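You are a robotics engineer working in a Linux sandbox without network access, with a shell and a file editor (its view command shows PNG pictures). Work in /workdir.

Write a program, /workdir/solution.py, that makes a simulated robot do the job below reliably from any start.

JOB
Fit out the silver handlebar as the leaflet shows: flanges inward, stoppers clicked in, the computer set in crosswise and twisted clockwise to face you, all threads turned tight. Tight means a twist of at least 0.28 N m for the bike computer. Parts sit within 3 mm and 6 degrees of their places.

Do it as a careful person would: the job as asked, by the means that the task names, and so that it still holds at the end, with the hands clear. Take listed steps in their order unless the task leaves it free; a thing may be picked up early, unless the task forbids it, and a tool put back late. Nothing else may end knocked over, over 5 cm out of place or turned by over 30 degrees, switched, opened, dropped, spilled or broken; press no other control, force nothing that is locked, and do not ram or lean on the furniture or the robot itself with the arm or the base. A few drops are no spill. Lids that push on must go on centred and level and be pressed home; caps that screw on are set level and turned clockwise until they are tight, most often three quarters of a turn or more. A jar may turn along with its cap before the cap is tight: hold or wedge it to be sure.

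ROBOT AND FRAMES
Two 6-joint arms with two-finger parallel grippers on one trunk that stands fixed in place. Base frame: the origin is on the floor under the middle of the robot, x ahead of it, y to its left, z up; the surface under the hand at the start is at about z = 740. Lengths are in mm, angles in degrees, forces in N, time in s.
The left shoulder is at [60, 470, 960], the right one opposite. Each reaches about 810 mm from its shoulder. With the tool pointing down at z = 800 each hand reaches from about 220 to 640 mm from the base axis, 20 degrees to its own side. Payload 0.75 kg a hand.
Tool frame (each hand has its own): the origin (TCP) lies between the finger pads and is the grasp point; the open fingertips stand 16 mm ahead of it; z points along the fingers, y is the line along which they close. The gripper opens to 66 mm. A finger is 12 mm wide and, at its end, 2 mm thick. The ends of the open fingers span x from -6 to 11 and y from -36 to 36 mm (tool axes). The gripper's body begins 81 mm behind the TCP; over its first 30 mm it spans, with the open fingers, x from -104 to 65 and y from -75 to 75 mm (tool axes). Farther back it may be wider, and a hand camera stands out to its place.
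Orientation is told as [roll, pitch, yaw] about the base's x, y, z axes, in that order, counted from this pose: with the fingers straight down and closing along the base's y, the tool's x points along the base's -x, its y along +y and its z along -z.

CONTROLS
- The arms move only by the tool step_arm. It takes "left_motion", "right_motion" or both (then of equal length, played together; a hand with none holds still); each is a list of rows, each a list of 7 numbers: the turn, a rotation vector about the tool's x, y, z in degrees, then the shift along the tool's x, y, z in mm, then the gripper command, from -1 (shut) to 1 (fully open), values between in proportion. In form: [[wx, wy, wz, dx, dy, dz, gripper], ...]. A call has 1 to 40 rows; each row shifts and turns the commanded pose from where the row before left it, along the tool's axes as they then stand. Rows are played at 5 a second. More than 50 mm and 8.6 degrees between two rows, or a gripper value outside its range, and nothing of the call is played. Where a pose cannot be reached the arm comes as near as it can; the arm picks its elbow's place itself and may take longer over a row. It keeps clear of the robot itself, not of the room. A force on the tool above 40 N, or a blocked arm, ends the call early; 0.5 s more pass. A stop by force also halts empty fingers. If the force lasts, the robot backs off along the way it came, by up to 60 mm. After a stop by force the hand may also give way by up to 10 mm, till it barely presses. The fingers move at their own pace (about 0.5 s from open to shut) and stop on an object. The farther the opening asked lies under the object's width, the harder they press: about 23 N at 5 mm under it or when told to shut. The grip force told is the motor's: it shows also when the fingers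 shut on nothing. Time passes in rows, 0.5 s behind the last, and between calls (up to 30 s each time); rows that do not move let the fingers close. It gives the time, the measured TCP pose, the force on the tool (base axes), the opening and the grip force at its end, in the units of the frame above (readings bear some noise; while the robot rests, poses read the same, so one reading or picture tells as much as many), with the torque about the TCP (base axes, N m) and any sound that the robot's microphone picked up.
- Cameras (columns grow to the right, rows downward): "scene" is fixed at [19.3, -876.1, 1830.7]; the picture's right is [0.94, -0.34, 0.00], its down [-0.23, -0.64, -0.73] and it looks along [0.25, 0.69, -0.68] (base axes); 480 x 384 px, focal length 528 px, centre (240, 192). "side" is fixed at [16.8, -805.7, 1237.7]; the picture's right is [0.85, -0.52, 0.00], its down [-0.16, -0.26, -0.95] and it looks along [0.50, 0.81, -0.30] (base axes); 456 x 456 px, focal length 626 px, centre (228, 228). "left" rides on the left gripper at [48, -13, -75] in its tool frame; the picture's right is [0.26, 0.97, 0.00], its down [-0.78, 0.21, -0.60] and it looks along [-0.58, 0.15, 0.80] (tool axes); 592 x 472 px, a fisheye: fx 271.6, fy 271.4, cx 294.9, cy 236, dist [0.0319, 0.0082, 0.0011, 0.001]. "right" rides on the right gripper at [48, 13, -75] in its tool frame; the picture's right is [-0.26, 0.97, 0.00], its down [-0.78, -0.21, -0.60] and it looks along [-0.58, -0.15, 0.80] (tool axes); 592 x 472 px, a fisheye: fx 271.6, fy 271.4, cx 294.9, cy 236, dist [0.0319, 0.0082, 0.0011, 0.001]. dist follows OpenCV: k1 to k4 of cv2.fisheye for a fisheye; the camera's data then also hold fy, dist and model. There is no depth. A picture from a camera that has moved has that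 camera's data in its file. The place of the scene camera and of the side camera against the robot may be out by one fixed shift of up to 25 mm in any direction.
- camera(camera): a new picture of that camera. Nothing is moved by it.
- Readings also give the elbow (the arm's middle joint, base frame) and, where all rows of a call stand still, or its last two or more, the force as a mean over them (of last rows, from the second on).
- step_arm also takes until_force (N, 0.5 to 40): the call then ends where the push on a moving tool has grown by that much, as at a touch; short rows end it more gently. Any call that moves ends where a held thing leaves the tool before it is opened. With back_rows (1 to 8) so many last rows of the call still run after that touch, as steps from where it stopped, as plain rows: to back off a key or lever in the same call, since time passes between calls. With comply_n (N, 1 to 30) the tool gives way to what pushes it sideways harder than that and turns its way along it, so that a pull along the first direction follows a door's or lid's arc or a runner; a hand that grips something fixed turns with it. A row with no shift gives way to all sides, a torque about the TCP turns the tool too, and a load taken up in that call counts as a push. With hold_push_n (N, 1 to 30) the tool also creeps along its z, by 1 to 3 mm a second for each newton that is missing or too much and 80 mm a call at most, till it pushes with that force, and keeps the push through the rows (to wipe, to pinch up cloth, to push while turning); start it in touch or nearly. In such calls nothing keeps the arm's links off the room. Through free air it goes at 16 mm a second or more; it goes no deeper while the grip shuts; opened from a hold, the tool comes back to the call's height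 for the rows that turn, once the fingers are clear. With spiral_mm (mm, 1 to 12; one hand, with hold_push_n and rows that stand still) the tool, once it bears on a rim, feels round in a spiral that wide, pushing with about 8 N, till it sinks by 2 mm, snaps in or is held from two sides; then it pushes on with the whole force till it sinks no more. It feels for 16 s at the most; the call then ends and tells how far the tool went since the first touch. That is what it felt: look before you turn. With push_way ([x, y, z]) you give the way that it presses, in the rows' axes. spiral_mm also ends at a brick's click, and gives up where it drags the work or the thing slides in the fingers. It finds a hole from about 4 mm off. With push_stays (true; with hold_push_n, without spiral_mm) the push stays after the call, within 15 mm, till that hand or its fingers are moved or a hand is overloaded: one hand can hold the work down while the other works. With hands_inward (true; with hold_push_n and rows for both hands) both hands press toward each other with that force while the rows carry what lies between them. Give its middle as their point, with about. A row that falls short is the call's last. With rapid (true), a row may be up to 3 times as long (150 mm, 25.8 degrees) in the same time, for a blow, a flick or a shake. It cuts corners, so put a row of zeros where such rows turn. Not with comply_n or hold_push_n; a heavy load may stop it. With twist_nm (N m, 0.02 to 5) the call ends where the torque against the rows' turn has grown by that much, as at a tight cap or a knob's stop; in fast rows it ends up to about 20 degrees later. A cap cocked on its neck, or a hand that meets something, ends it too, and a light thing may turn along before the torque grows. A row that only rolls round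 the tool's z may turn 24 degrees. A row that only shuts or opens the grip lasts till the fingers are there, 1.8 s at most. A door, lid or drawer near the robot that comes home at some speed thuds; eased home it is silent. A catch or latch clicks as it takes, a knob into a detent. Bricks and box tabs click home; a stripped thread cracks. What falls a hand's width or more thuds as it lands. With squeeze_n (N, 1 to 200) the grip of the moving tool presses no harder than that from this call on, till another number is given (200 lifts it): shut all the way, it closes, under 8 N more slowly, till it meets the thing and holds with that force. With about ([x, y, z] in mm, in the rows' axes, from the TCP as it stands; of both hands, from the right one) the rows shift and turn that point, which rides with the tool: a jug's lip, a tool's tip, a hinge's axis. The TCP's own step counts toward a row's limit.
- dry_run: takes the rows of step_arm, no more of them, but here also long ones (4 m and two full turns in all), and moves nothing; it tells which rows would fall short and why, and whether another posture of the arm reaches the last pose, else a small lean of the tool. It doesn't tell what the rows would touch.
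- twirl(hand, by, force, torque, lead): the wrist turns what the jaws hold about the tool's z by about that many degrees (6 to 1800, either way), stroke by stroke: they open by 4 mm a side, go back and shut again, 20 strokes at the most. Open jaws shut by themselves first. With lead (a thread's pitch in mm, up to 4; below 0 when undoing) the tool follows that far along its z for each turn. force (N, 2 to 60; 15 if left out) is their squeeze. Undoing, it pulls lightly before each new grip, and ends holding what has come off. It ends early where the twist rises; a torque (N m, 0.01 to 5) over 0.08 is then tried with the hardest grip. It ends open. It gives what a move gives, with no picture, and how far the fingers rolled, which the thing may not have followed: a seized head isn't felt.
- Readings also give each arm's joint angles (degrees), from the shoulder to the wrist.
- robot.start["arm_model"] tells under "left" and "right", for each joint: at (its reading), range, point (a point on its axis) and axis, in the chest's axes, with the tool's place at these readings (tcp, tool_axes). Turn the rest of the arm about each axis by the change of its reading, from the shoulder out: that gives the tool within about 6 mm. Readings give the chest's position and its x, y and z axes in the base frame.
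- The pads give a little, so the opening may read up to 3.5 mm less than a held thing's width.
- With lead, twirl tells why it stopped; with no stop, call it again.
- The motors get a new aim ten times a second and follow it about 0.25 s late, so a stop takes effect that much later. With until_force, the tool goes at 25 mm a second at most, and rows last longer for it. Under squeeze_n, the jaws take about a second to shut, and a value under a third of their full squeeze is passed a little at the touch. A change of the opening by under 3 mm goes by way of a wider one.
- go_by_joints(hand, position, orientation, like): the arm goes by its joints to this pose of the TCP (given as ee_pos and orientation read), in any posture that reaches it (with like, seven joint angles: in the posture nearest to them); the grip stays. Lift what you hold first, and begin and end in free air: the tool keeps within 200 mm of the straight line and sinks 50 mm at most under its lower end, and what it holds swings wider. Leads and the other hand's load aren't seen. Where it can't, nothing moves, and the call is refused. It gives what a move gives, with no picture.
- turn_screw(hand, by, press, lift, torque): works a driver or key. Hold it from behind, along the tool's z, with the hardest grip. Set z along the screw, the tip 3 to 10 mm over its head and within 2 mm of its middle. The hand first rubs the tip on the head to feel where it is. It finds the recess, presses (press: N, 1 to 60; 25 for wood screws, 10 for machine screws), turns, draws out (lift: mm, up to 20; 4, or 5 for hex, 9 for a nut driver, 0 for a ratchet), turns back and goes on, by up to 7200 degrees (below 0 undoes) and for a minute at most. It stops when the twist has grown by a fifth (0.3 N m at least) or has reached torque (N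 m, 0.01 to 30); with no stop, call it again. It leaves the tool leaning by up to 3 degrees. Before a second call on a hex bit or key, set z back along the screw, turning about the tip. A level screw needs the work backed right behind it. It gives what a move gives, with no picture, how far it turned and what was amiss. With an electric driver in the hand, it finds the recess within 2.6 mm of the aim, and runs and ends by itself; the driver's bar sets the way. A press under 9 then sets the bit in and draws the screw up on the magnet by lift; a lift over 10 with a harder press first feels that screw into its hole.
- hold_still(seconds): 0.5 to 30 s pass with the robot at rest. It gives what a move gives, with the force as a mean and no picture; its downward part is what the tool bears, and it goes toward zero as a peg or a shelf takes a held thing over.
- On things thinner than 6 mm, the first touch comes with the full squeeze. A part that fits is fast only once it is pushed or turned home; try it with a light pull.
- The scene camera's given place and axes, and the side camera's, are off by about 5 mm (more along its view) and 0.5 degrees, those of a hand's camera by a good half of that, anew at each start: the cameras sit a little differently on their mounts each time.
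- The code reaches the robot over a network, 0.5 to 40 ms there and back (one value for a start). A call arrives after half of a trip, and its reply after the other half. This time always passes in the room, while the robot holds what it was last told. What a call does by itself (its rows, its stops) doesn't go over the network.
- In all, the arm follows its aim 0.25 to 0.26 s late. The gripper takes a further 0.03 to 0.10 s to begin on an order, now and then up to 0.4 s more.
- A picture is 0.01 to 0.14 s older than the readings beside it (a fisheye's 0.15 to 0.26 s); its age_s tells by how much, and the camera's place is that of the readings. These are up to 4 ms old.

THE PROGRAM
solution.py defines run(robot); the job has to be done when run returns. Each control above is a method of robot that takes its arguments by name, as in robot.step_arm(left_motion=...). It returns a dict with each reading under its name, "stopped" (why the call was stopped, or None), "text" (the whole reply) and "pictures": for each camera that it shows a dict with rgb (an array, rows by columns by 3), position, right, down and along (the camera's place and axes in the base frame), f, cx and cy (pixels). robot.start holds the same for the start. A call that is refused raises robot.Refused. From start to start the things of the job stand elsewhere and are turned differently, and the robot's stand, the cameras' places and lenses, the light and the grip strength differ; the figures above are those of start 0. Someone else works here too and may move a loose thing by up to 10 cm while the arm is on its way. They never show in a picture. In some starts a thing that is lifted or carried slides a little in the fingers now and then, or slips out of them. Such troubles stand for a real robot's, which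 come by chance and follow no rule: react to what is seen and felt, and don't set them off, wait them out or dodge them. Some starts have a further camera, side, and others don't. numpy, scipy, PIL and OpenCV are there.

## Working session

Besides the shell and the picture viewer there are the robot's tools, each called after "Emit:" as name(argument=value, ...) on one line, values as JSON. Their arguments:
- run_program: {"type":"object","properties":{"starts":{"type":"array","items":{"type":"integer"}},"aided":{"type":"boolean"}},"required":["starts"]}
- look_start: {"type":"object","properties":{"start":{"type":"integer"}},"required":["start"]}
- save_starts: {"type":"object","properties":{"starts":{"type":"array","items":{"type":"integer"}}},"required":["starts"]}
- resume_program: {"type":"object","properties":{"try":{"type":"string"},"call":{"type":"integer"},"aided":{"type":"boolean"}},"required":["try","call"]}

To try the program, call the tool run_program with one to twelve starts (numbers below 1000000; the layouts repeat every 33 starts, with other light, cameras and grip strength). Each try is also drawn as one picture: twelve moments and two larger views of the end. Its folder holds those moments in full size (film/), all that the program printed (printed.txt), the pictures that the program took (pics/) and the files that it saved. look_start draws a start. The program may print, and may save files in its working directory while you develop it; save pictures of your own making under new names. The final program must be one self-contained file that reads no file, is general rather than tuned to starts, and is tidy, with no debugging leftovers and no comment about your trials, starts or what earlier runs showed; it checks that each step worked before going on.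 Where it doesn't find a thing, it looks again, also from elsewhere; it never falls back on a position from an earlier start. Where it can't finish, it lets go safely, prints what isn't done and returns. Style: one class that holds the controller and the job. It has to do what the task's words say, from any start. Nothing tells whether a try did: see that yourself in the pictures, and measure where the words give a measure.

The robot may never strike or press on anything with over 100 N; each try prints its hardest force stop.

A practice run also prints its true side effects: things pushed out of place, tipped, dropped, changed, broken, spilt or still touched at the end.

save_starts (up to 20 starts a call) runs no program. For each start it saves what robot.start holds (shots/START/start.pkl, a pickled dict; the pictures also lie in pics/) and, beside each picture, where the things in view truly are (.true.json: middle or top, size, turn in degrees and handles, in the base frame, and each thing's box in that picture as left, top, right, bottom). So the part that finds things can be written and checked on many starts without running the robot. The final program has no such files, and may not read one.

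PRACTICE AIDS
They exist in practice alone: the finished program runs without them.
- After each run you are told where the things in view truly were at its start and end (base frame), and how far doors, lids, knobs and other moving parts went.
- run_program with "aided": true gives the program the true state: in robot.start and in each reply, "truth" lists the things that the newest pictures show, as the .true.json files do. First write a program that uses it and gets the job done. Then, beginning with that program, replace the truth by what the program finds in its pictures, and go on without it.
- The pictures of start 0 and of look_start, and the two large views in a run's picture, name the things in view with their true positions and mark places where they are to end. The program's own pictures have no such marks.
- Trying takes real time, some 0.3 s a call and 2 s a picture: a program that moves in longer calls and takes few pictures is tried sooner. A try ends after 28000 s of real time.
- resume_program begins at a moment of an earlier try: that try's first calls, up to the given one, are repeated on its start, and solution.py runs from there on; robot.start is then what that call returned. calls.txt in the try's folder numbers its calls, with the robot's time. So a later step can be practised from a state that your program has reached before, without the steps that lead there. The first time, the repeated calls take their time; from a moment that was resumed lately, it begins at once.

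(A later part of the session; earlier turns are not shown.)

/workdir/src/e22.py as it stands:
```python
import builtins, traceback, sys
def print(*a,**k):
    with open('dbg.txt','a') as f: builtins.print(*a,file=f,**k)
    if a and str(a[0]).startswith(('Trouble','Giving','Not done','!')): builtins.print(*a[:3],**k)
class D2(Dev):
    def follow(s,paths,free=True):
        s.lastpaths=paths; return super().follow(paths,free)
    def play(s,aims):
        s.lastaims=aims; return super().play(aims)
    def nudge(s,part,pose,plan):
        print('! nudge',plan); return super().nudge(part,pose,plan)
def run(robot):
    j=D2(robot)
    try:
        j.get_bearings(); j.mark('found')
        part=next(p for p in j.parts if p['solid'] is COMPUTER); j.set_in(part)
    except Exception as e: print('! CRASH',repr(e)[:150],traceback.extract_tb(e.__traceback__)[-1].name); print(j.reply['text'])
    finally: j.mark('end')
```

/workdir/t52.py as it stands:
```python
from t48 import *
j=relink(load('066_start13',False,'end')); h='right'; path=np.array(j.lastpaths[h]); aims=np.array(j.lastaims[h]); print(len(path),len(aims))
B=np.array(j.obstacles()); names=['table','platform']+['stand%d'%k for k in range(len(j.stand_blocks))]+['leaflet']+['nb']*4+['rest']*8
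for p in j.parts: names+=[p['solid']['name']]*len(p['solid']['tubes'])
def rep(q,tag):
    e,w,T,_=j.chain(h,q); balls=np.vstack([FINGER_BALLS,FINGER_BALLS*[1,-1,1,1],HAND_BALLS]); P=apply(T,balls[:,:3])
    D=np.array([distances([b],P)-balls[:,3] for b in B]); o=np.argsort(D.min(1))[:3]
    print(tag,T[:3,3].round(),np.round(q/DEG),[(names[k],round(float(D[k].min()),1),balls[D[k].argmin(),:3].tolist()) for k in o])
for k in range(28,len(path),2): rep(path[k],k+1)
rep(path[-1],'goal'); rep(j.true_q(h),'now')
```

```bash
cd /workdir && ls && wc -l src/*.py && cat build.sh && cat e22.py && cat t51.py && cat t52.py
```

```text
__pycache__
build.sh
cal_006_start0.pkl
cal_006_start13.pkl
cal_006_start24.pkl
cal_006_start3.pkl
cal_006_start41.pkl
cal_006_start55.pkl
ed.py
final_v1.py
fit0.py
fit_005_start1.pkl
fit_005_start7.pkl
geo0.py
job.py
kin0.py
lib0.py
lint.py
mock.py
mont.py
mounts.pkl
o1.txt
o2.txt
p1.py
p2.py
p3.py
p4.py
p5.py
pics
pts_0.pkl
pts_13.pkl
pts_24.pkl
pts_3.pkl
pts_41.pkl
pts_55.pkl
runs
sfm.py
sfm_005_start1.pkl
sfm_005_start7.pkl
shots
sm.sh
solution.py
src
src_bak1
src_bak2
src_bak3
src_bak4
src_bak5
src_bak6
src_bak7
start0
strip.py
survey.py
survey.txt
t1.py
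t10.py
t11.py
t12.py
t13.py
t14.py
t15.py
t16.py
t17.py
t18.py
t19.py
t2.py
t20.py
t21.py
t22.py
t23.py
t24.py
t25.py
t26.py
t27.py
t28.py
t29.py
t3.py
t30.py
t31.py
t32.py
t33.py
t34.py
t35.py
t36.py
t37.py
t38.py
t39.py
t4.py
t40.py
t41.py
t42.py
t43.py
t44.py
t45.py
t46.py
t47.py
t48.py
t49.py
t5.py
t50.py
t51.py
t52.py
t6.py
t7.py
t8.py
t9.py
trace.py
util.py
view
   166 src/00_head.py
   112 src/05_shapes.py
    89 src/06_room.py
   249 src/10_arm.py
    97 src/20_calib.py
   110 src/30_vision.py
    95 src/35_find.py
   243 src/40_plan.py
    79 src/45_survey.py
   117 src/50_pick.py
   222 src/55_bar.py
   289 src/60_computer.py
    61 src/70_job.py
     4 src/90_run.py
    54 src/dev_base.py
    29 src/e1.py
    18 src/e10.py
    28 src/e11.py
    22 src/e12.py
    11 src/e13.py
    17 src/e14.py
    27 src/e15.py
    30 src/e16.py
    15 src/e17.py
    44 src/e18.py
    27 src/e19.py
    24 src/e2.py
    17 src/e20.py
    16 src/e21.py
    18 src/e22.py
    37 src/e3.py
    11 src/e4.py
    35 src/e5.py
    20 src/e6.py
    32 src/e7.py
    19 src/e8.py
     8 src/e9.py
    35 src/ex_lib.py
    11 src/full.py
     4 src/quiet.py
  2542 total
#!/bin/bash
# build.sh [experiment]
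cd /workdir/src
if [ -z "$1" ]; then cat [0-9]*.py > ../solution.py; else cat $(ls [0-8]*.py) dev_base.py $1 > ../solution.py; fi
cat $(ls [0-8]*.py) dev_base.py > ../job.py
python3 -m py_compile ../solution.pycat: e22.py: No such file or directory
```

```bash
cd /workdir && grep -n "def \|^class " src/*.py | sed 's/ \+/ /g'
```

```text
src/00_head.py:41:def unit(v):
src/00_head.py:46:def turn(v):
src/00_head.py:51:def turn_of(R):
src/00_head.py:56:def about(axis, angle):
src/00_head.py:68:def frame(R=np.eye(3), p=(0, 0, 0)):
src/00_head.py:76:def axis_frame(p, z, y):
src/00_head.py:83:def inverse(T):
src/00_head.py:87:def apply(T, points):
src/00_head.py:91:def shifted(T, by):
src/00_head.py:95:def nudged(T, x):
src/00_head.py:100:def difference(A, B):
src/00_head.py:105:def downward(p, yaw=0.0, lean=0.0):
src/00_head.py:110:def mirrored(hand, position, yaw, lean):
src/00_head.py:115:def drawn_back(T, distance):
src/00_head.py:120:def drawn_up(T, distance):
src/00_head.py:125:def holding(part, along=0.0, roll=0.0, pitch=0.0, depth=3.0):
src/00_head.py:131:def flush(pitch, depth):
src/00_head.py:137:def clasping(flip, lean, along, roll=0.0, depth=6.0):
src/00_head.py:142:def to_pixels(lens, points):
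src/00_head.py:151:def to_rays(lens, pixels):
src/00_head.py:160:def sample(image, pixels):
src/05_shapes.py:60:def better(*fits):
src/05_shapes.py:65:def pierces(solid, eye, points):
src/05_shapes.py:80:def outline(solid, eye):
src/06_room.py:1:def block(T, half, radius=0.0):
src/06_room.py:6:def rod(a, b, radius):
src/06_room.py:12:def blocks_of(solid, T):
src/06_room.py:18:def from_corner(a, b):
src/06_room.py:23:def distances(blocks, points):
src/06_room.py:35:def balls_of(solid, T):
src/06_room.py:63:def bar_end(side):
src/06_room.py:68:def stand_blocks(S):
src/06_room.py:83:def rest_blocks(G):
src/10_arm.py:2:class HandlebarJob:
src/10_arm.py:19: def __init__(self, robot):
src/10_arm.py:35: def learn_arm(self, hand):
src/10_arm.py:55: def reading(self, hand):
src/10_arm.py:60: def chain(self, hand, q):
src/10_arm.py:73: def pose(self, hand, q):
src/10_arm.py:77: def jacobian(self, hand, q):
src/10_arm.py:83: def joints(self, hand, T):
src/10_arm.py:95: def true_q(self, hand):
src/10_arm.py:99: def tool(self, hand):
src/10_arm.py:103: def carried(self, hand):
src/10_arm.py:109: def take(self, reply):
src/10_arm.py:118: def check_loads(self):
src/10_arm.py:126: def play(self, aims):
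src/10_arm.py:149: def spaced(self, hand, waypoints, step=35.0, turn_step=8.0):
src/10_arm.py:160: def sag(self, hand, q):
src/10_arm.py:168: def anchor(self, hand):
src/10_arm.py:172: def follow(self, paths, free=True):
src/10_arm.py:193: def line(self, hand, T, step=10.0, turn_step=4.0):
src/10_arm.py:201: def slide(self, hand, T, step=10.0, free=True):
src/10_arm.py:205: def settle(self, hand, T, within=0.6, tries=6):
src/10_arm.py:213: def loaded(self, hand, T, force, at):
src/10_arm.py:218: def press(self, hand, T, force, at):
src/10_arm.py:222: def relax(self, hand):
src/10_arm.py:226: def fingers(self, hand, opening):
src/10_arm.py:234: def view(self, hand, picture):
src/10_arm.py:239: def look(self, hand, rested=False):
src/10_arm.py:245: def camera(self, view):
src/20_calib.py:3: def features(self, view):
src/20_calib.py:15: def matches(features, cameras, gate):
src/20_calib.py:34: def match_errors(A, B, rays_a, rays_b):
src/20_calib.py:46: def calibrate(self, views):
src/20_calib.py:55: def cameras(x):
src/20_calib.py:63: def adjust(x, found, on_table, scales):
src/30_vision.py:4: def unhidden(self, view):
src/30_vision.py:23: def in_sight(self, view, pixels):
src/30_vision.py:27: def tints(self, view):
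src/30_vision.py:32: def balanced(self, view):
src/30_vision.py:39: def evidence(self, view, colour):
src/30_vision.py:54: def edges(self, solid, T, view, reach):
src/30_vision.py:87: def fit(self, solid, guess, views, spread, axes=np.eye(4), reaches=(6,) + CLOSE):
src/35_find.py:4: def patches(self, solid, views, low, high):
src/35_find.py:28: def best_views(self, point, views, count=4):
src/35_find.py:41: def find(self, solid, views, low, high, count, known=(), least=0.5):
src/35_find.py:63: def locate_stand(self, views):
src/35_find.py:82: def locate_leaflet(self, points):
src/40_plan.py:4: def obstacles(self, skip=None):
src/40_plan.py:9: def leeway(self, hand, q):
src/40_plan.py:15: def gaps(self, hand, q, width, blocks, load=None):
src/40_plan.py:27: def room(self, hand, q, blocks):
src/40_plan.py:33: def detours(self, hand, start, goal):
src/40_plan.py:45: def route(self, hand, goal):
src/40_plan.py:51: def passable(a, b):
src/40_plan.py:80: def back_out(self, hand):
src/40_plan.py:88: def travel(self, hand, T):
src/40_plan.py:102: def strain(self, hand, q):
src/40_plan.py:108: def crowding(tips, body):
src/40_plan.py:113: def grasp_costs(self, hand, part, tools, prices, margin=0.0):
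src/40_plan.py:143: def threading(self, hand, in_hand, stations):
src/40_plan.py:155: def mounting(self, hand, solid, in_hand, seat):
src/40_plan.py:164: def holds(solid, anyhow):
src/40_plan.py:187: def grasps(self, solid, price_of, anyhow=False):
src/40_plan.py:195: def plan_pick(self, part, uses):
src/40_plan.py:205: def free_places(self, part, pose):
src/40_plan.py:216: def plan_relay(self, part, uses):
src/45_survey.py:4: def move_both(self, position, yaw, lean):
src/45_survey.py:10: def survey(self, poses, shift=(0, 0, 0)):
src/45_survey.py:21: def park(self, hand):
src/45_survey.py:27: def make_way(self, hand):
src/45_survey.py:31: def get_bearings(self):
src/45_survey.py:46: def search(self, views, margin, least):
src/45_survey.py:58: def neighbours(self, side):
src/45_survey.py:64: def take_stock(self, views):
src/50_pick.py:4: def refit(self, part, views):
src/50_pick.py:18: def pick(self, part, plan):
src/50_pick.py:52: def comes_free(self, hand):
src/50_pick.py:61: def check_hold(self, hand, view):
src/50_pick.py:77: def set_down(self, hand, T, way, opening):
src/50_pick.py:87: def lay_aside(self, hand):
src/50_pick.py:99: def stage(self, part, uses):
src/55_bar.py:4: def on_bar(self, hand, s):
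src/55_bar.py:8: def station(self, hand, T):
src/55_bar.py:12: def sight_end(self, hand):
src/55_bar.py:23: def seen_on_bar(self, hand, solid, near, views, play=0.7):
src/55_bar.py:34: def locate_on_bar(self, hand, part):
src/55_bar.py:49: def offered(self, hand, lined_up, tilt, place):
src/55_bar.py:55: def line_up(self, hand, seat, tilt, place):
src/55_bar.py:74: def started(self, hand):
src/55_bar.py:87: def thread(self, hand, seat):
src/55_bar.py:107: def wiggle(self, hand, T, force, at):
src/55_bar.py:113: def push_along(self, hand, goal, home):
src/55_bar.py:118: def lined_up():
src/55_bar.py:150: def reach_on_bar(self, hand, part, hold):
src/55_bar.py:157: def regrip(self, hand, part):
src/55_bar.py:169: def click_in(self, hand, part):
src/55_bar.py:188: def choose(self, hand, solid, seat):
src/55_bar.py:199: def fit_part(self, hand, solid, seat):
src/60_computer.py:4: def in_socket(self, hand, yaw, height=0.0):
src/60_computer.py:9: def nearer_hand(self):
src/60_computer.py:13: def bearing(self, hand):
src/60_computer.py:18: def poised(self, hand, tilt, height):
src/60_computer.py:23: def setting(self, hand, in_hand):
src/60_computer.py:33: def view_mount(self, hand, swing=0.0):
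src/60_computer.py:44: def sight_socket(self, hand, views):
src/60_computer.py:52: def read_computer(self, part):
src/60_computer.py:75: def hover(self, hand, tilt):
src/60_computer.py:91: def set_in(self, part):
src/60_computer.py:116: def let_go(self, hand):
src/60_computer.py:122: def sweep(self, hand, grasp, yaws):
src/60_computer.py:131: def plan_twist(self, lowest):
src/60_computer.py:145: def twist(self, part, plan, lowest):
src/60_computer.py:172: def pushing(poses, sense, end, heading, lean, off=0.0):
src/60_computer.py:184: def plan_nudge(self, part, pose, by, steepest):
src/60_computer.py:208: def nudge(self, part, pose, plan):
src/60_computer.py:238: def swivel(self, part):
src/60_computer.py:255: def turn_to(self, part, highest):
src/60_computer.py:273: def fit_computer(self):
src/70_job.py:4: def free_hands(self):
src/70_job.py:18: def abandon(self, hand):
src/70_job.py:27: def persist(self, step, *arguments):
src/70_job.py:42: def run(self):
src/90_run.py:3:def run(robot):
src/dev_base.py:5:class Counted:
src/dev_base.py:6: def __init__(s,robot,n=0): s.r=robot; s.n=n; s.start=robot.start; s.Refused=getattr(robot,'Refused',Exception)
src/dev_base.py:7: def __getattr__(s,name):
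src/dev_base.py:9: def g(**k):
src/dev_base.py:14:class Dev(HandlebarJob):
src/dev_base.py:15: def __init__(s,robot):
src/dev_base.py:18: def take(s,reply):
src/dev_base.py:22: def look(s,hand,rested=False):
src/dev_base.py:24: def calibrate(s,views):
src/dev_base.py:28: def dump(s,name='log.pkl'):
src/dev_base.py:35: def mark(s,name):
src/dev_base.py:38: def resume(c,robot,path):
src/dev_base.py:44: def note(s,solid,middle,T,share): s.__dict__.setdefault('notes',[]).append((solid['name'],middle,T,share))
src/dev_base.py:45: def tell(s,h,tag,T=None):
src/dev_base.py:47: def say(s,h,tag='',ref=None):
src/dev_base.py:50:def relink(j):
src/dev_base.py:53:def tr(j,name):
src/e1.py:1:def run(robot):
src/e1.py:4: def go(T,rest=2):
src/e10.py:1:def run(robot):
src/e10.py:5:def body(j):
src/e10.py:10: def push(a,b,z=-2):
src/e11.py:1:def run(robot):
src/e11.py:5:def body(j):
src/e11.py:9: def rep(tag,look=True):
src/e11.py:14: def do(T,step=5,ts=3): j.follow({h:j.line(h,T,step,ts)},free=False)
src/e11.py:18: def push(a,b,z=-2):
src/e12.py:1:def run(robot):
src/e12.py:5:def body(j):
src/e12.py:13: def push(a,b):
src/e13.py:1:def run(robot):
src/e14.py:1:def run(robot):
src/e14.py:5:def body(j):
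src/e15.py:1:def run(robot):
src/e15.py:5:def body(j):
src/e16.py:2:def print(*a,**k):
src/e16.py:7:def run(robot):
src/e17.py:2:def print(*a,**k):
src/e17.py:5:def run(robot):
src/e18.py:2:def print(*a,**k):
src/e18.py:6:def run(robot):
src/e18.py:9: def step_arm(**k):
src/e19.py:2:def print(*a,**k):
src/e19.py:8:class Dropper(Dev):
src/e19.py:9: def fit_part(s,hand,solid,seat):
src/e19.py:11: def line_up(s,hand,*a):
src/e19.py:15:def run(robot):
src/e19.py:18: def step_arm(**k):
src/e2.py:1:def run(robot):
src/e2.py:5:def go(j,T):
src/e2.py:7:def body(j):
src/e20.py:2:def print(*a,**k):
src/e20.py:6:def run(robot):
src/e21.py:2:def print(*a,**k):
src/e21.py:5:def run(robot):
src/e22.py:2:def print(*a,**k):
src/e22.py:5:class D2(Dev):
src/e22.py:6: def follow(s,paths,free=True):
src/e22.py:8: def play(s,aims):
src/e22.py:10: def nudge(s,part,pose,plan):
src/e22.py:12:def run(robot):
src/e3.py:2:def run(robot):
src/e3.py:6:def body(j):
src/e4.py:1:def run(robot):
src/e4.py:3: def dry(Ts):
src/e5.py:2:def run(robot):
src/e5.py:6:def flat(T): return frame(about(2,np.arctan2(T[1,0],T[0,0])),T[:3,3])
src/e5.py:7:def hold(C,lean,x=0,z=-3): return C@downward([x,0,z],0,lean)@frame(p=(-3.5,0,-6))
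src/e5.py:8:def body(j):
src/e5.py:25: def rep(tag):
src/e5.py:28: def do(T,step=5,ts=4,**o):
src/e6.py:1:def run(robot):
src/e6.py:5:def body(j):
src/e7.py:1:def run(robot):
src/e7.py:6:def tr(j,name):
src/e7.py:8:def clasp(flip,lean,x,z): return downward((x,0,z),flip,lean)@frame(p=(-3.5,0,-6))
src/e7.py:9:def body(j):
src/e7.py:23: def rep(tag):
src/e7.py:26: def do(T,step=5,ts=4,**o): j.follow({h:j.line(h,T,step,ts)},free=False,**o)
src/e8.py:1:def run(robot):
src/e8.py:5:def body(j):
src/e8.py:9: def rep(tag):
src/e8.py:12: def do(T,step=5,ts=4,**o): j.follow({h:j.line(h,T,step,ts)},free=False,**o)
src/e9.py:1:def run(robot):
src/e9.py:5:def body(j):
src/ex_lib.py:1:def go(j,T):
src/ex_lib.py:3:def level(T,flip=1): return axis_frame(T[:3,3],flip*T[:3,2],EZ)
src/ex_lib.py:4:def tr(j,name,near):
src/ex_lib.py:6:def snap(j,h): j.rest(h,1); return j.look(h)
src/ex_lib.py:7:def pick(j,h,solid,C,along=0,name=''):
src/ex_lib.py:19:def thread(j,h,B,I,front,to,name):
src/ex_lib.py:28:def home(j,h,B,I,to,name):
src/full.py:2:def print(*a,**k):
src/full.py:7:def run(robot):
src/quiet.py:2:def print(*a,**k):
```

```bash
cd /workdir && cat src/60_computer.py
```

```text
    # ------------------------------------------------------------------ fitting the computer

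    def in_socket(self, hand, yaw, height=0.0):
        """The computer's pose in or over the mount as this hand sees it; at yaw 0 it faces the rider."""
        place = np.multiply.outer(SET_IN + np.asarray(height), EZ)
        return self.sockets[hand] @ frame(about(2, np.asarray(yaw) * DEG), place)

    def nearer_hand(self):
        """The hand on whose side the mount stands."""
        return "left" if self.stand[1, 3] > 0 else "right"

    def bearing(self, hand):
        """The direction from this hand's shoulder to the mount."""
        x, y, _ = self.stand[:3, 3] - self.shoulder[hand]
        return np.arctan2(y, x) / DEG

    def poised(self, hand, tilt, height):
        """The computer's pose crosswise over the mount, tipped toward the robot about the ring's near rim."""
        rim = np.array([0, 17, -SET_IN])
        return self.in_socket(hand, CROSSWISE, height) @ frame(about(0, -np.asarray(tilt) * DEG), rim) @ frame(p=-rim)

    def setting(self, hand, in_hand):
        """What it costs to set the computer in when it is held like that, and how far it is tipped for it."""
        tilts = np.arange(0, 37, 2.0)
        q = self.joints(hand, self.poised(hand, tilts[:, None], np.array([1, 25])) @ inverse(in_hand))
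        cost = (tilts / 11) ** 2 + self.strain(hand, q).max(1)
        some = cost < np.inf
        if some.any():
            cost[some] += self.crowding(*(gap.min(1) for gap in self.gaps(hand, q[some], 58, self.fixtures)))
        return cost.min(), tilts[cost.argmin()]

    def view_mount(self, hand, swing=0.0):
        """A picture of the mount from above and behind."""
        self.make_way(hand)
        R = about(2, (self.bearing(hand) + swing) * DEG)
        for back in range(35, 200, 10):
            T = downward(self.stand[:3, 3] + R @ (-back, 0, 62), self.bearing(hand) + swing, 25)
            if self.leeway(hand, self.joints(hand, T)) > 8:
                break
        self.travel(hand, T)
        return self.look(hand)

    def sight_socket(self, hand, views):
        """Measures the mount closely with this hand's camera."""
        T, share = self.fit(MOUNT, self.sockets[hand], views, (3, 3, 2, 0.5, 0.5, 0.1))
        self.note(MOUNT, self.sockets[hand][:3, 3], T, share)
        print("  socket", hand, T[:3, 3], share)
        if share > 0.5:
            self.sockets[hand] = frame(self.stand[:3, :3], T[:3, 3])

    def read_computer(self, part):
        """Looks at the computer on the mount and notes its yaw; tells whether it sits in the socket."""
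        hand = self.nearer_hand()
        yaw, views, others = part["yaw"], [], [other for other in self.parts if other is not part]
        spread = 3, 3, 1, 3, 3, 10
        for swing in (0, 20, -20):
            views.append(self.view_mount(hand, swing))
            best = (None, 0.0)
            for off in sorted(range(-180, 180, 12), key=abs):
                best = better(best, self.fit(COMPUTER, self.in_socket(hand, yaw + off), views, spread))
                if best[1] > 0.8:
                    break
            self.note(COMPUTER, self.in_socket(hand, yaw)[:3, 3], *best)
            if best[1] > 0.55:
                best = better(best, self.fit(COMPUTER, best[0] @ END_FOR_END, views, spread))
                local = inverse(self.in_socket(hand, yaw)) @ best[0]
                part["pose"], part["yaw"] = best[0], yaw + np.arctan2(local[1, 0], local[0, 0]) / DEG
                self.parts = others + [part]
                print("  read %.1f" % part["yaw"], local[:3, 3], local[:2, 2] / DEG, best[1], tr(self, "bike computer"))
                return np.hypot(*local[:2, 3]) < 3 and local[2, 3] < 2 and local[2, 2] > np.cos(4 * DEG)
        self.parts = others
        raise RuntimeError("the computer is not on the mount")

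    def hover(self, hand, tilt):
        """Lowers the computer to just over the mount, checking its hold on the way; tells whether it got there."""
        for height in (8, 2, 2, 2):
            goal = self.poised(hand, tilt, height + max(3 - tilt / 4, 0))
            T = goal @ inverse(self.held[hand]["in_hand"])
            if self.leeway(hand, self.joints(hand, T)) < -2:
                break
            self.slide(hand, T, 4)
            self.settle(hand, T, 0.6 if height < 5 else 1.5)
            self.tell(hand, "over %d" % tilt, T)
            seen = self.check_hold(hand, self.look(hand))
            miss = np.abs(difference(self.carried(hand), goal))
            if seen and height < 5 and (miss < (1.3, 1.3, 2, 4 * DEG, 4 * DEG, 1.5 * DEG)).all():
                return True
        return False

    def set_in(self, part):
        """Takes the computer, holds it crosswise just over the mount and lets it settle into it."""
        uses = {hand: self.grasps(COMPUTER, lambda in_hand: self.setting(hand, in_hand)[0]) for hand in HANDS}
        plan = self.stage(part, uses)
        hand, views = plan["hand"], []
        for looking in () if "seat" in part else (*{self.nearer_hand()} - {hand}, hand):
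            self.opening[looking] = OPEN
            views = [self.view_mount(looking, swing) for swing in (-20, 20)]
            self.sight_socket(looking, views)
        self.pick(part, plan)
        for _ in range(3):
            cost, tilt = self.setting(hand, part["in_hand"])
            if cost == np.inf:
                break
            self.travel(hand, self.poised(hand, tilt, 25) @ inverse(part["in_hand"]))
            views.append(self.look(hand))
            self.check_hold(hand, views[-1])
            self.sight_socket(hand, views)
            if self.hover(hand, tilt):
                part.update(seat="mount", yaw=CROSSWISE, turned=False, pose=self.in_socket(hand, CROSSWISE))
                self.let_go(hand)
                return
            self.slide(hand, shifted(self.tool(hand), 20 * EZ), 5)
        raise RuntimeError("the computer cannot be brought over the mount")

    def let_go(self, hand):
        """Releases the computer on the mount and draws the hand away."""
        self.held[hand] = None
        self.fingers(hand, OPEN)
        self.slide(hand, drawn_up(self.tool(hand), 28))

    def sweep(self, hand, grasp, yaws):
        """The cost of each step of turning the computer through these yaws in this grasp."""
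        q = self.joints(hand, self.in_socket(hand, yaws) @ grasp)
        cost = self.strain(hand, q)
        some = cost < np.inf
        if some.any():
            cost[some] += self.crowding(*self.gaps(hand, q[some], 56, self.fixtures)) / 4
        return cost

    def plan_twist(self, lowest):
        """The best hand and grasp to turn the computer down to this yaw, and the highest yaw they can start from."""
        yaws, plans = lowest + np.arange(0, 103, 4.0), []
        for hand in HANDS:
            for lean in (30, 38, 42, 46):
                for along in (-12, -20, -26):
                    for roll in (0, -7, 7, -13, 13, -16, 16):
                        grasp = clasping(0, lean, along, roll, 7 - abs(roll) / 4)
                        cost = np.maximum.accumulate(self.sweep(hand, grasp, yaws))
                        highest = yaws[cost <= max(cost[4] + 1, 3)].max()
                        plans.append({"cost": cost[4] + (roll / 10) ** 2 + (along / 30) ** 2 - highest / 60,
                                      "hand": hand, "grasp": grasp, "highest": highest})
        return min(plans, key=lambda plan: plan["cost"])

    def twist(self, part, plan, lowest):
        """Turns the computer clockwise in a pinch, to this yaw or against its stop; tells whether it is tight."""
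        hand, grasp = plan["hand"], plan["grasp"]
        self.make_way(hand)
        self.opening[hand] = OPEN
        T = self.in_socket(hand, part["yaw"]) @ grasp
        self.travel(hand, drawn_up(T, 32))
        self.slide(hand, T, 5)
        self.settle(hand, T, 1.8, 8)
        self.tell(hand, "pinch", T)
        self.fingers(hand, 0)
        part["in_hand"], self.held[hand] = inverse(grasp), part
        yaws = np.arange(part["yaw"], lowest, -1.5)
        path = self.joints(hand, self.in_socket(hand, yaws, -4) @ grasp)
        path = path[np.minimum.accumulate(self.leeway(hand, path)) > -3]
        quick, torque = max(np.count_nonzero(yaws > 6), 1), 0.0
        for rows in [path[:quick:2], *path[quick:, None]]:
            self.follow({hand: rows}, free=False)
            local = inverse(self.stand) @ self.carried(hand)
            part["yaw"], torque = np.arctan2(local[1, 0], local[0, 0]) / DEG, self.reply[hand + "_wrist_torque"][2]
            print("tw %.1f:%.2f" % (part["yaw"], torque), end=" ")
            if torque > 0.7:
                break
        self.let_go(hand)
        return torque > 0.55

    @staticmethod
    def pushing(poses, sense, end, heading, lean, off=0.0):
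        """Tool poses whose shut fingertips lie near this end, so far off the side that turns the computer this way."""
        R = downward((0, 0, 0), heading, lean)[:3, :3]
        edges = (SHUT_FINGERS - SHUT_FINGERS[0]) @ R.T
        edges = edges[edges[:, 2] < 6.5] * (1, 1, 0)
        outward, inward = end * poses[..., :3, 0], sense * end * poses[..., :3, 1]
        ahead = inward @ edges.T
        touching = softmax(ahead / 1.5, axis=-1) @ edges
        lever, out = 23 - (touching * outward).sum(-1), 23 + off + ahead.max(-1)
        point = poses[..., :3, 3] + lever[..., None] * outward - out[..., None] * inward - 7.5 * EZ
        return frame(R, point - R @ SHUT_FINGERS[0])

    def plan_nudge(self, part, pose, by, steepest):
        """The best push of a fingertip to turn the computer from this pose by that angle, or as far as one push goes.

        The fingers point at most steepest degrees away from the way they push.
        """
        sense, blocks = np.sign(by), self.obstacles(part)
        turns = np.linspace(0, by, int(abs(by) / 3) + 2)
        shortfall = np.where(np.abs(turns) > 7, np.abs(turns - by) / 3, np.inf)
        poses = pose @ frame(about(2, turns * DEG))
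        plans = [{"cost": np.inf, "hand": HANDS[0]}]
        for hand in HANDS:
            x, y, _ = pose[:3, 3] - self.shoulder[hand]
            for end in (-1, 1):
                for heading in np.arctan2(y, x) / DEG + np.arange(-40, 41, 10):
                    slant = np.arccos(sense * end * poses[:, :3, 1] @ about(2, heading * DEG)[:, 0]) / DEG
                    for lean in (20, 28, 36, 43, 48, 52, 56) if slant[0] < steepest else ():
                        q = self.joints(hand, self.pushing(poses, sense, end, heading, lean, np.array([[0], [8]])))
                        cost = (3 * self.strain(hand, q) + self.crowding(*self.gaps(hand, q, 0, blocks)) / 4).max(0)
                        cost = np.where(slant < steepest, cost + (slant / 55) ** 2, np.inf)
                        cost = np.maximum.accumulate(cost) + shortfall
                        plans.append({"cost": cost.min(), "hand": hand, "how": (sense, end, heading, lean),
                                      "by": turns[cost.argmin()]})
        return min(plans, key=lambda plan: plan["cost"])

    def nudge(self, part, pose, plan):
        """Turns the computer with a fingertip as planned."""
        if plan["cost"] == np.inf:
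            raise RuntimeError("no fingertip can reach the computer")
        hand, how, by = plan["hand"], plan["how"], plan["by"]
        self.make_way(hand)
        self.opening[hand] = 0
        T = self.pushing(pose, *how, 7)
        self.travel(hand, drawn_up(T, 25))
        self.slide(hand, drawn_up(T, 6), 5)
        self.settle(hand, T, 1.8, 8)
        push = down = before = 0.0
        for angle in np.r_[np.linspace(0, by, int(abs(by) / 9) + 2), [by] * 8]:
            poses = pose @ frame(about(2, np.linspace(before, angle, 4)[1:] * DEG))
            way = how[0] * how[1] * poses[-1, :3, 1]
            tools = self.pushing(poses, *how)
            path = [self.loaded(hand, T, push * way - down * EZ, apply(T, 15 * EZ)) for T in tools]
            self.follow({hand: path}, free=False)
            part["pose"], T, before = poses[-1], tools[-1], angle
            lag = (T - self.tool(hand))[:3, 3]
            push, down = np.clip(push + 0.8 * (lag @ way - 1.5), 0, 18), np.clip(down - 0.2 * lag[2], -2, 3)
            if angle == by and lag @ way < 2:
                break
        print("  force", push, down)
        self.tell(hand, "pushed %s %.0f %s" % (hand, by, np.round(how)), T)
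        T = shifted(self.tool(hand), -8 * way)
        self.slide(hand, T, 4)
        self.slide(hand, drawn_up(T, 25))
        self.opening[hand] = OPEN

    def swivel(self, part):
        """Turns the computer on the table if the fingers then get at it much better; tells whether it did."""
        uses = dict.fromkeys(HANDS, self.grasps(COMPUTER, lambda in_hand: 0))
        pose, best = part["pose"], (self.plan_pick(part, uses)["cost"] - 8, None)
        for by in (30, -30, 50, -50, 70, -70) if best[0] > 0 else ():
            plan = self.plan_nudge(part, pose, by, 65)
            if plan["cost"] < best[0]:
                halfway, part["pose"] = pose @ frame(about(2, np.array([0.5, 1]) * plan["by"] * DEG))
                swept = np.vstack([balls_of(COMPUTER, halfway), balls_of(COMPUTER, part["pose"])])
                if (distances(self.obstacles(part)[1:], swept[:, :3]) > swept[:, 3] - 3).all():
                    cost = plan["cost"] + self.plan_pick(part, uses)["cost"]
                    best = (cost, plan) if cost < best[0] else best
        part["pose"] = pose
        if best[1]:
            self.nudge(part, pose, best[1])
        return best[1] is not None

    def turn_to(self, part, highest):
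        """Turns the computer clockwise in the mount till its yaw is at most this, by a fingertip or in a pinch."""
        pinch, stalled = self.plan_twist(highest - 12), False
        for _ in range(7):
            yaw = part["yaw"]
            if yaw < highest + 1:
                return
            plan = self.plan_nudge(part, self.in_socket(pinch["hand"], yaw), highest - 16 - yaw, 115)
            if yaw < pinch["highest"] + 1 and pinch["cost"] < (np.inf if stalled else plan["cost"] - 10):
                self.twist(part, pinch, highest - 14)
            else:
                self.nudge(part, self.in_socket(plan["hand"], yaw), plan)
                part["yaw"] += plan["by"]
            if not self.read_computer(part):
                raise RuntimeError("the computer has come out of the socket")
            stalled = yaw - part["yaw"] < 4
        raise RuntimeError("the computer does not turn in the mount")

    def fit_computer(self):
        """Sets the computer in crosswise and twists it tight."""
        not_on_table = {"solid": COMPUTER, "seat": "mount", "yaw": CROSSWISE}
        part = next((part for part in self.parts if part["solid"] is COMPUTER), not_on_table)
        seated = "seat" in part and self.read_computer(part)
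        if not seated or not (part.get("turned") or abs(part["yaw"] - CROSSWISE) < ASKEW):
            self.set_in(part)
            if not self.read_computer(part) or abs(part["yaw"] - CROSSWISE) > ASKEW:
                raise RuntimeError("the computer has not settled into the socket")
        part["turned"] = True
        plan = self.plan_twist(-6)
        if plan["cost"] == np.inf:
            raise RuntimeError("no hand can twist the computer")
        self.turn_to(part, min(plan["highest"], CAUGHT))
        tight = self.twist(part, plan, -13)
        if not (self.read_computer(part) and tight and abs(part["yaw"]) < ASKEW + 0.5):
            raise RuntimeError("the computer is not tight")
```

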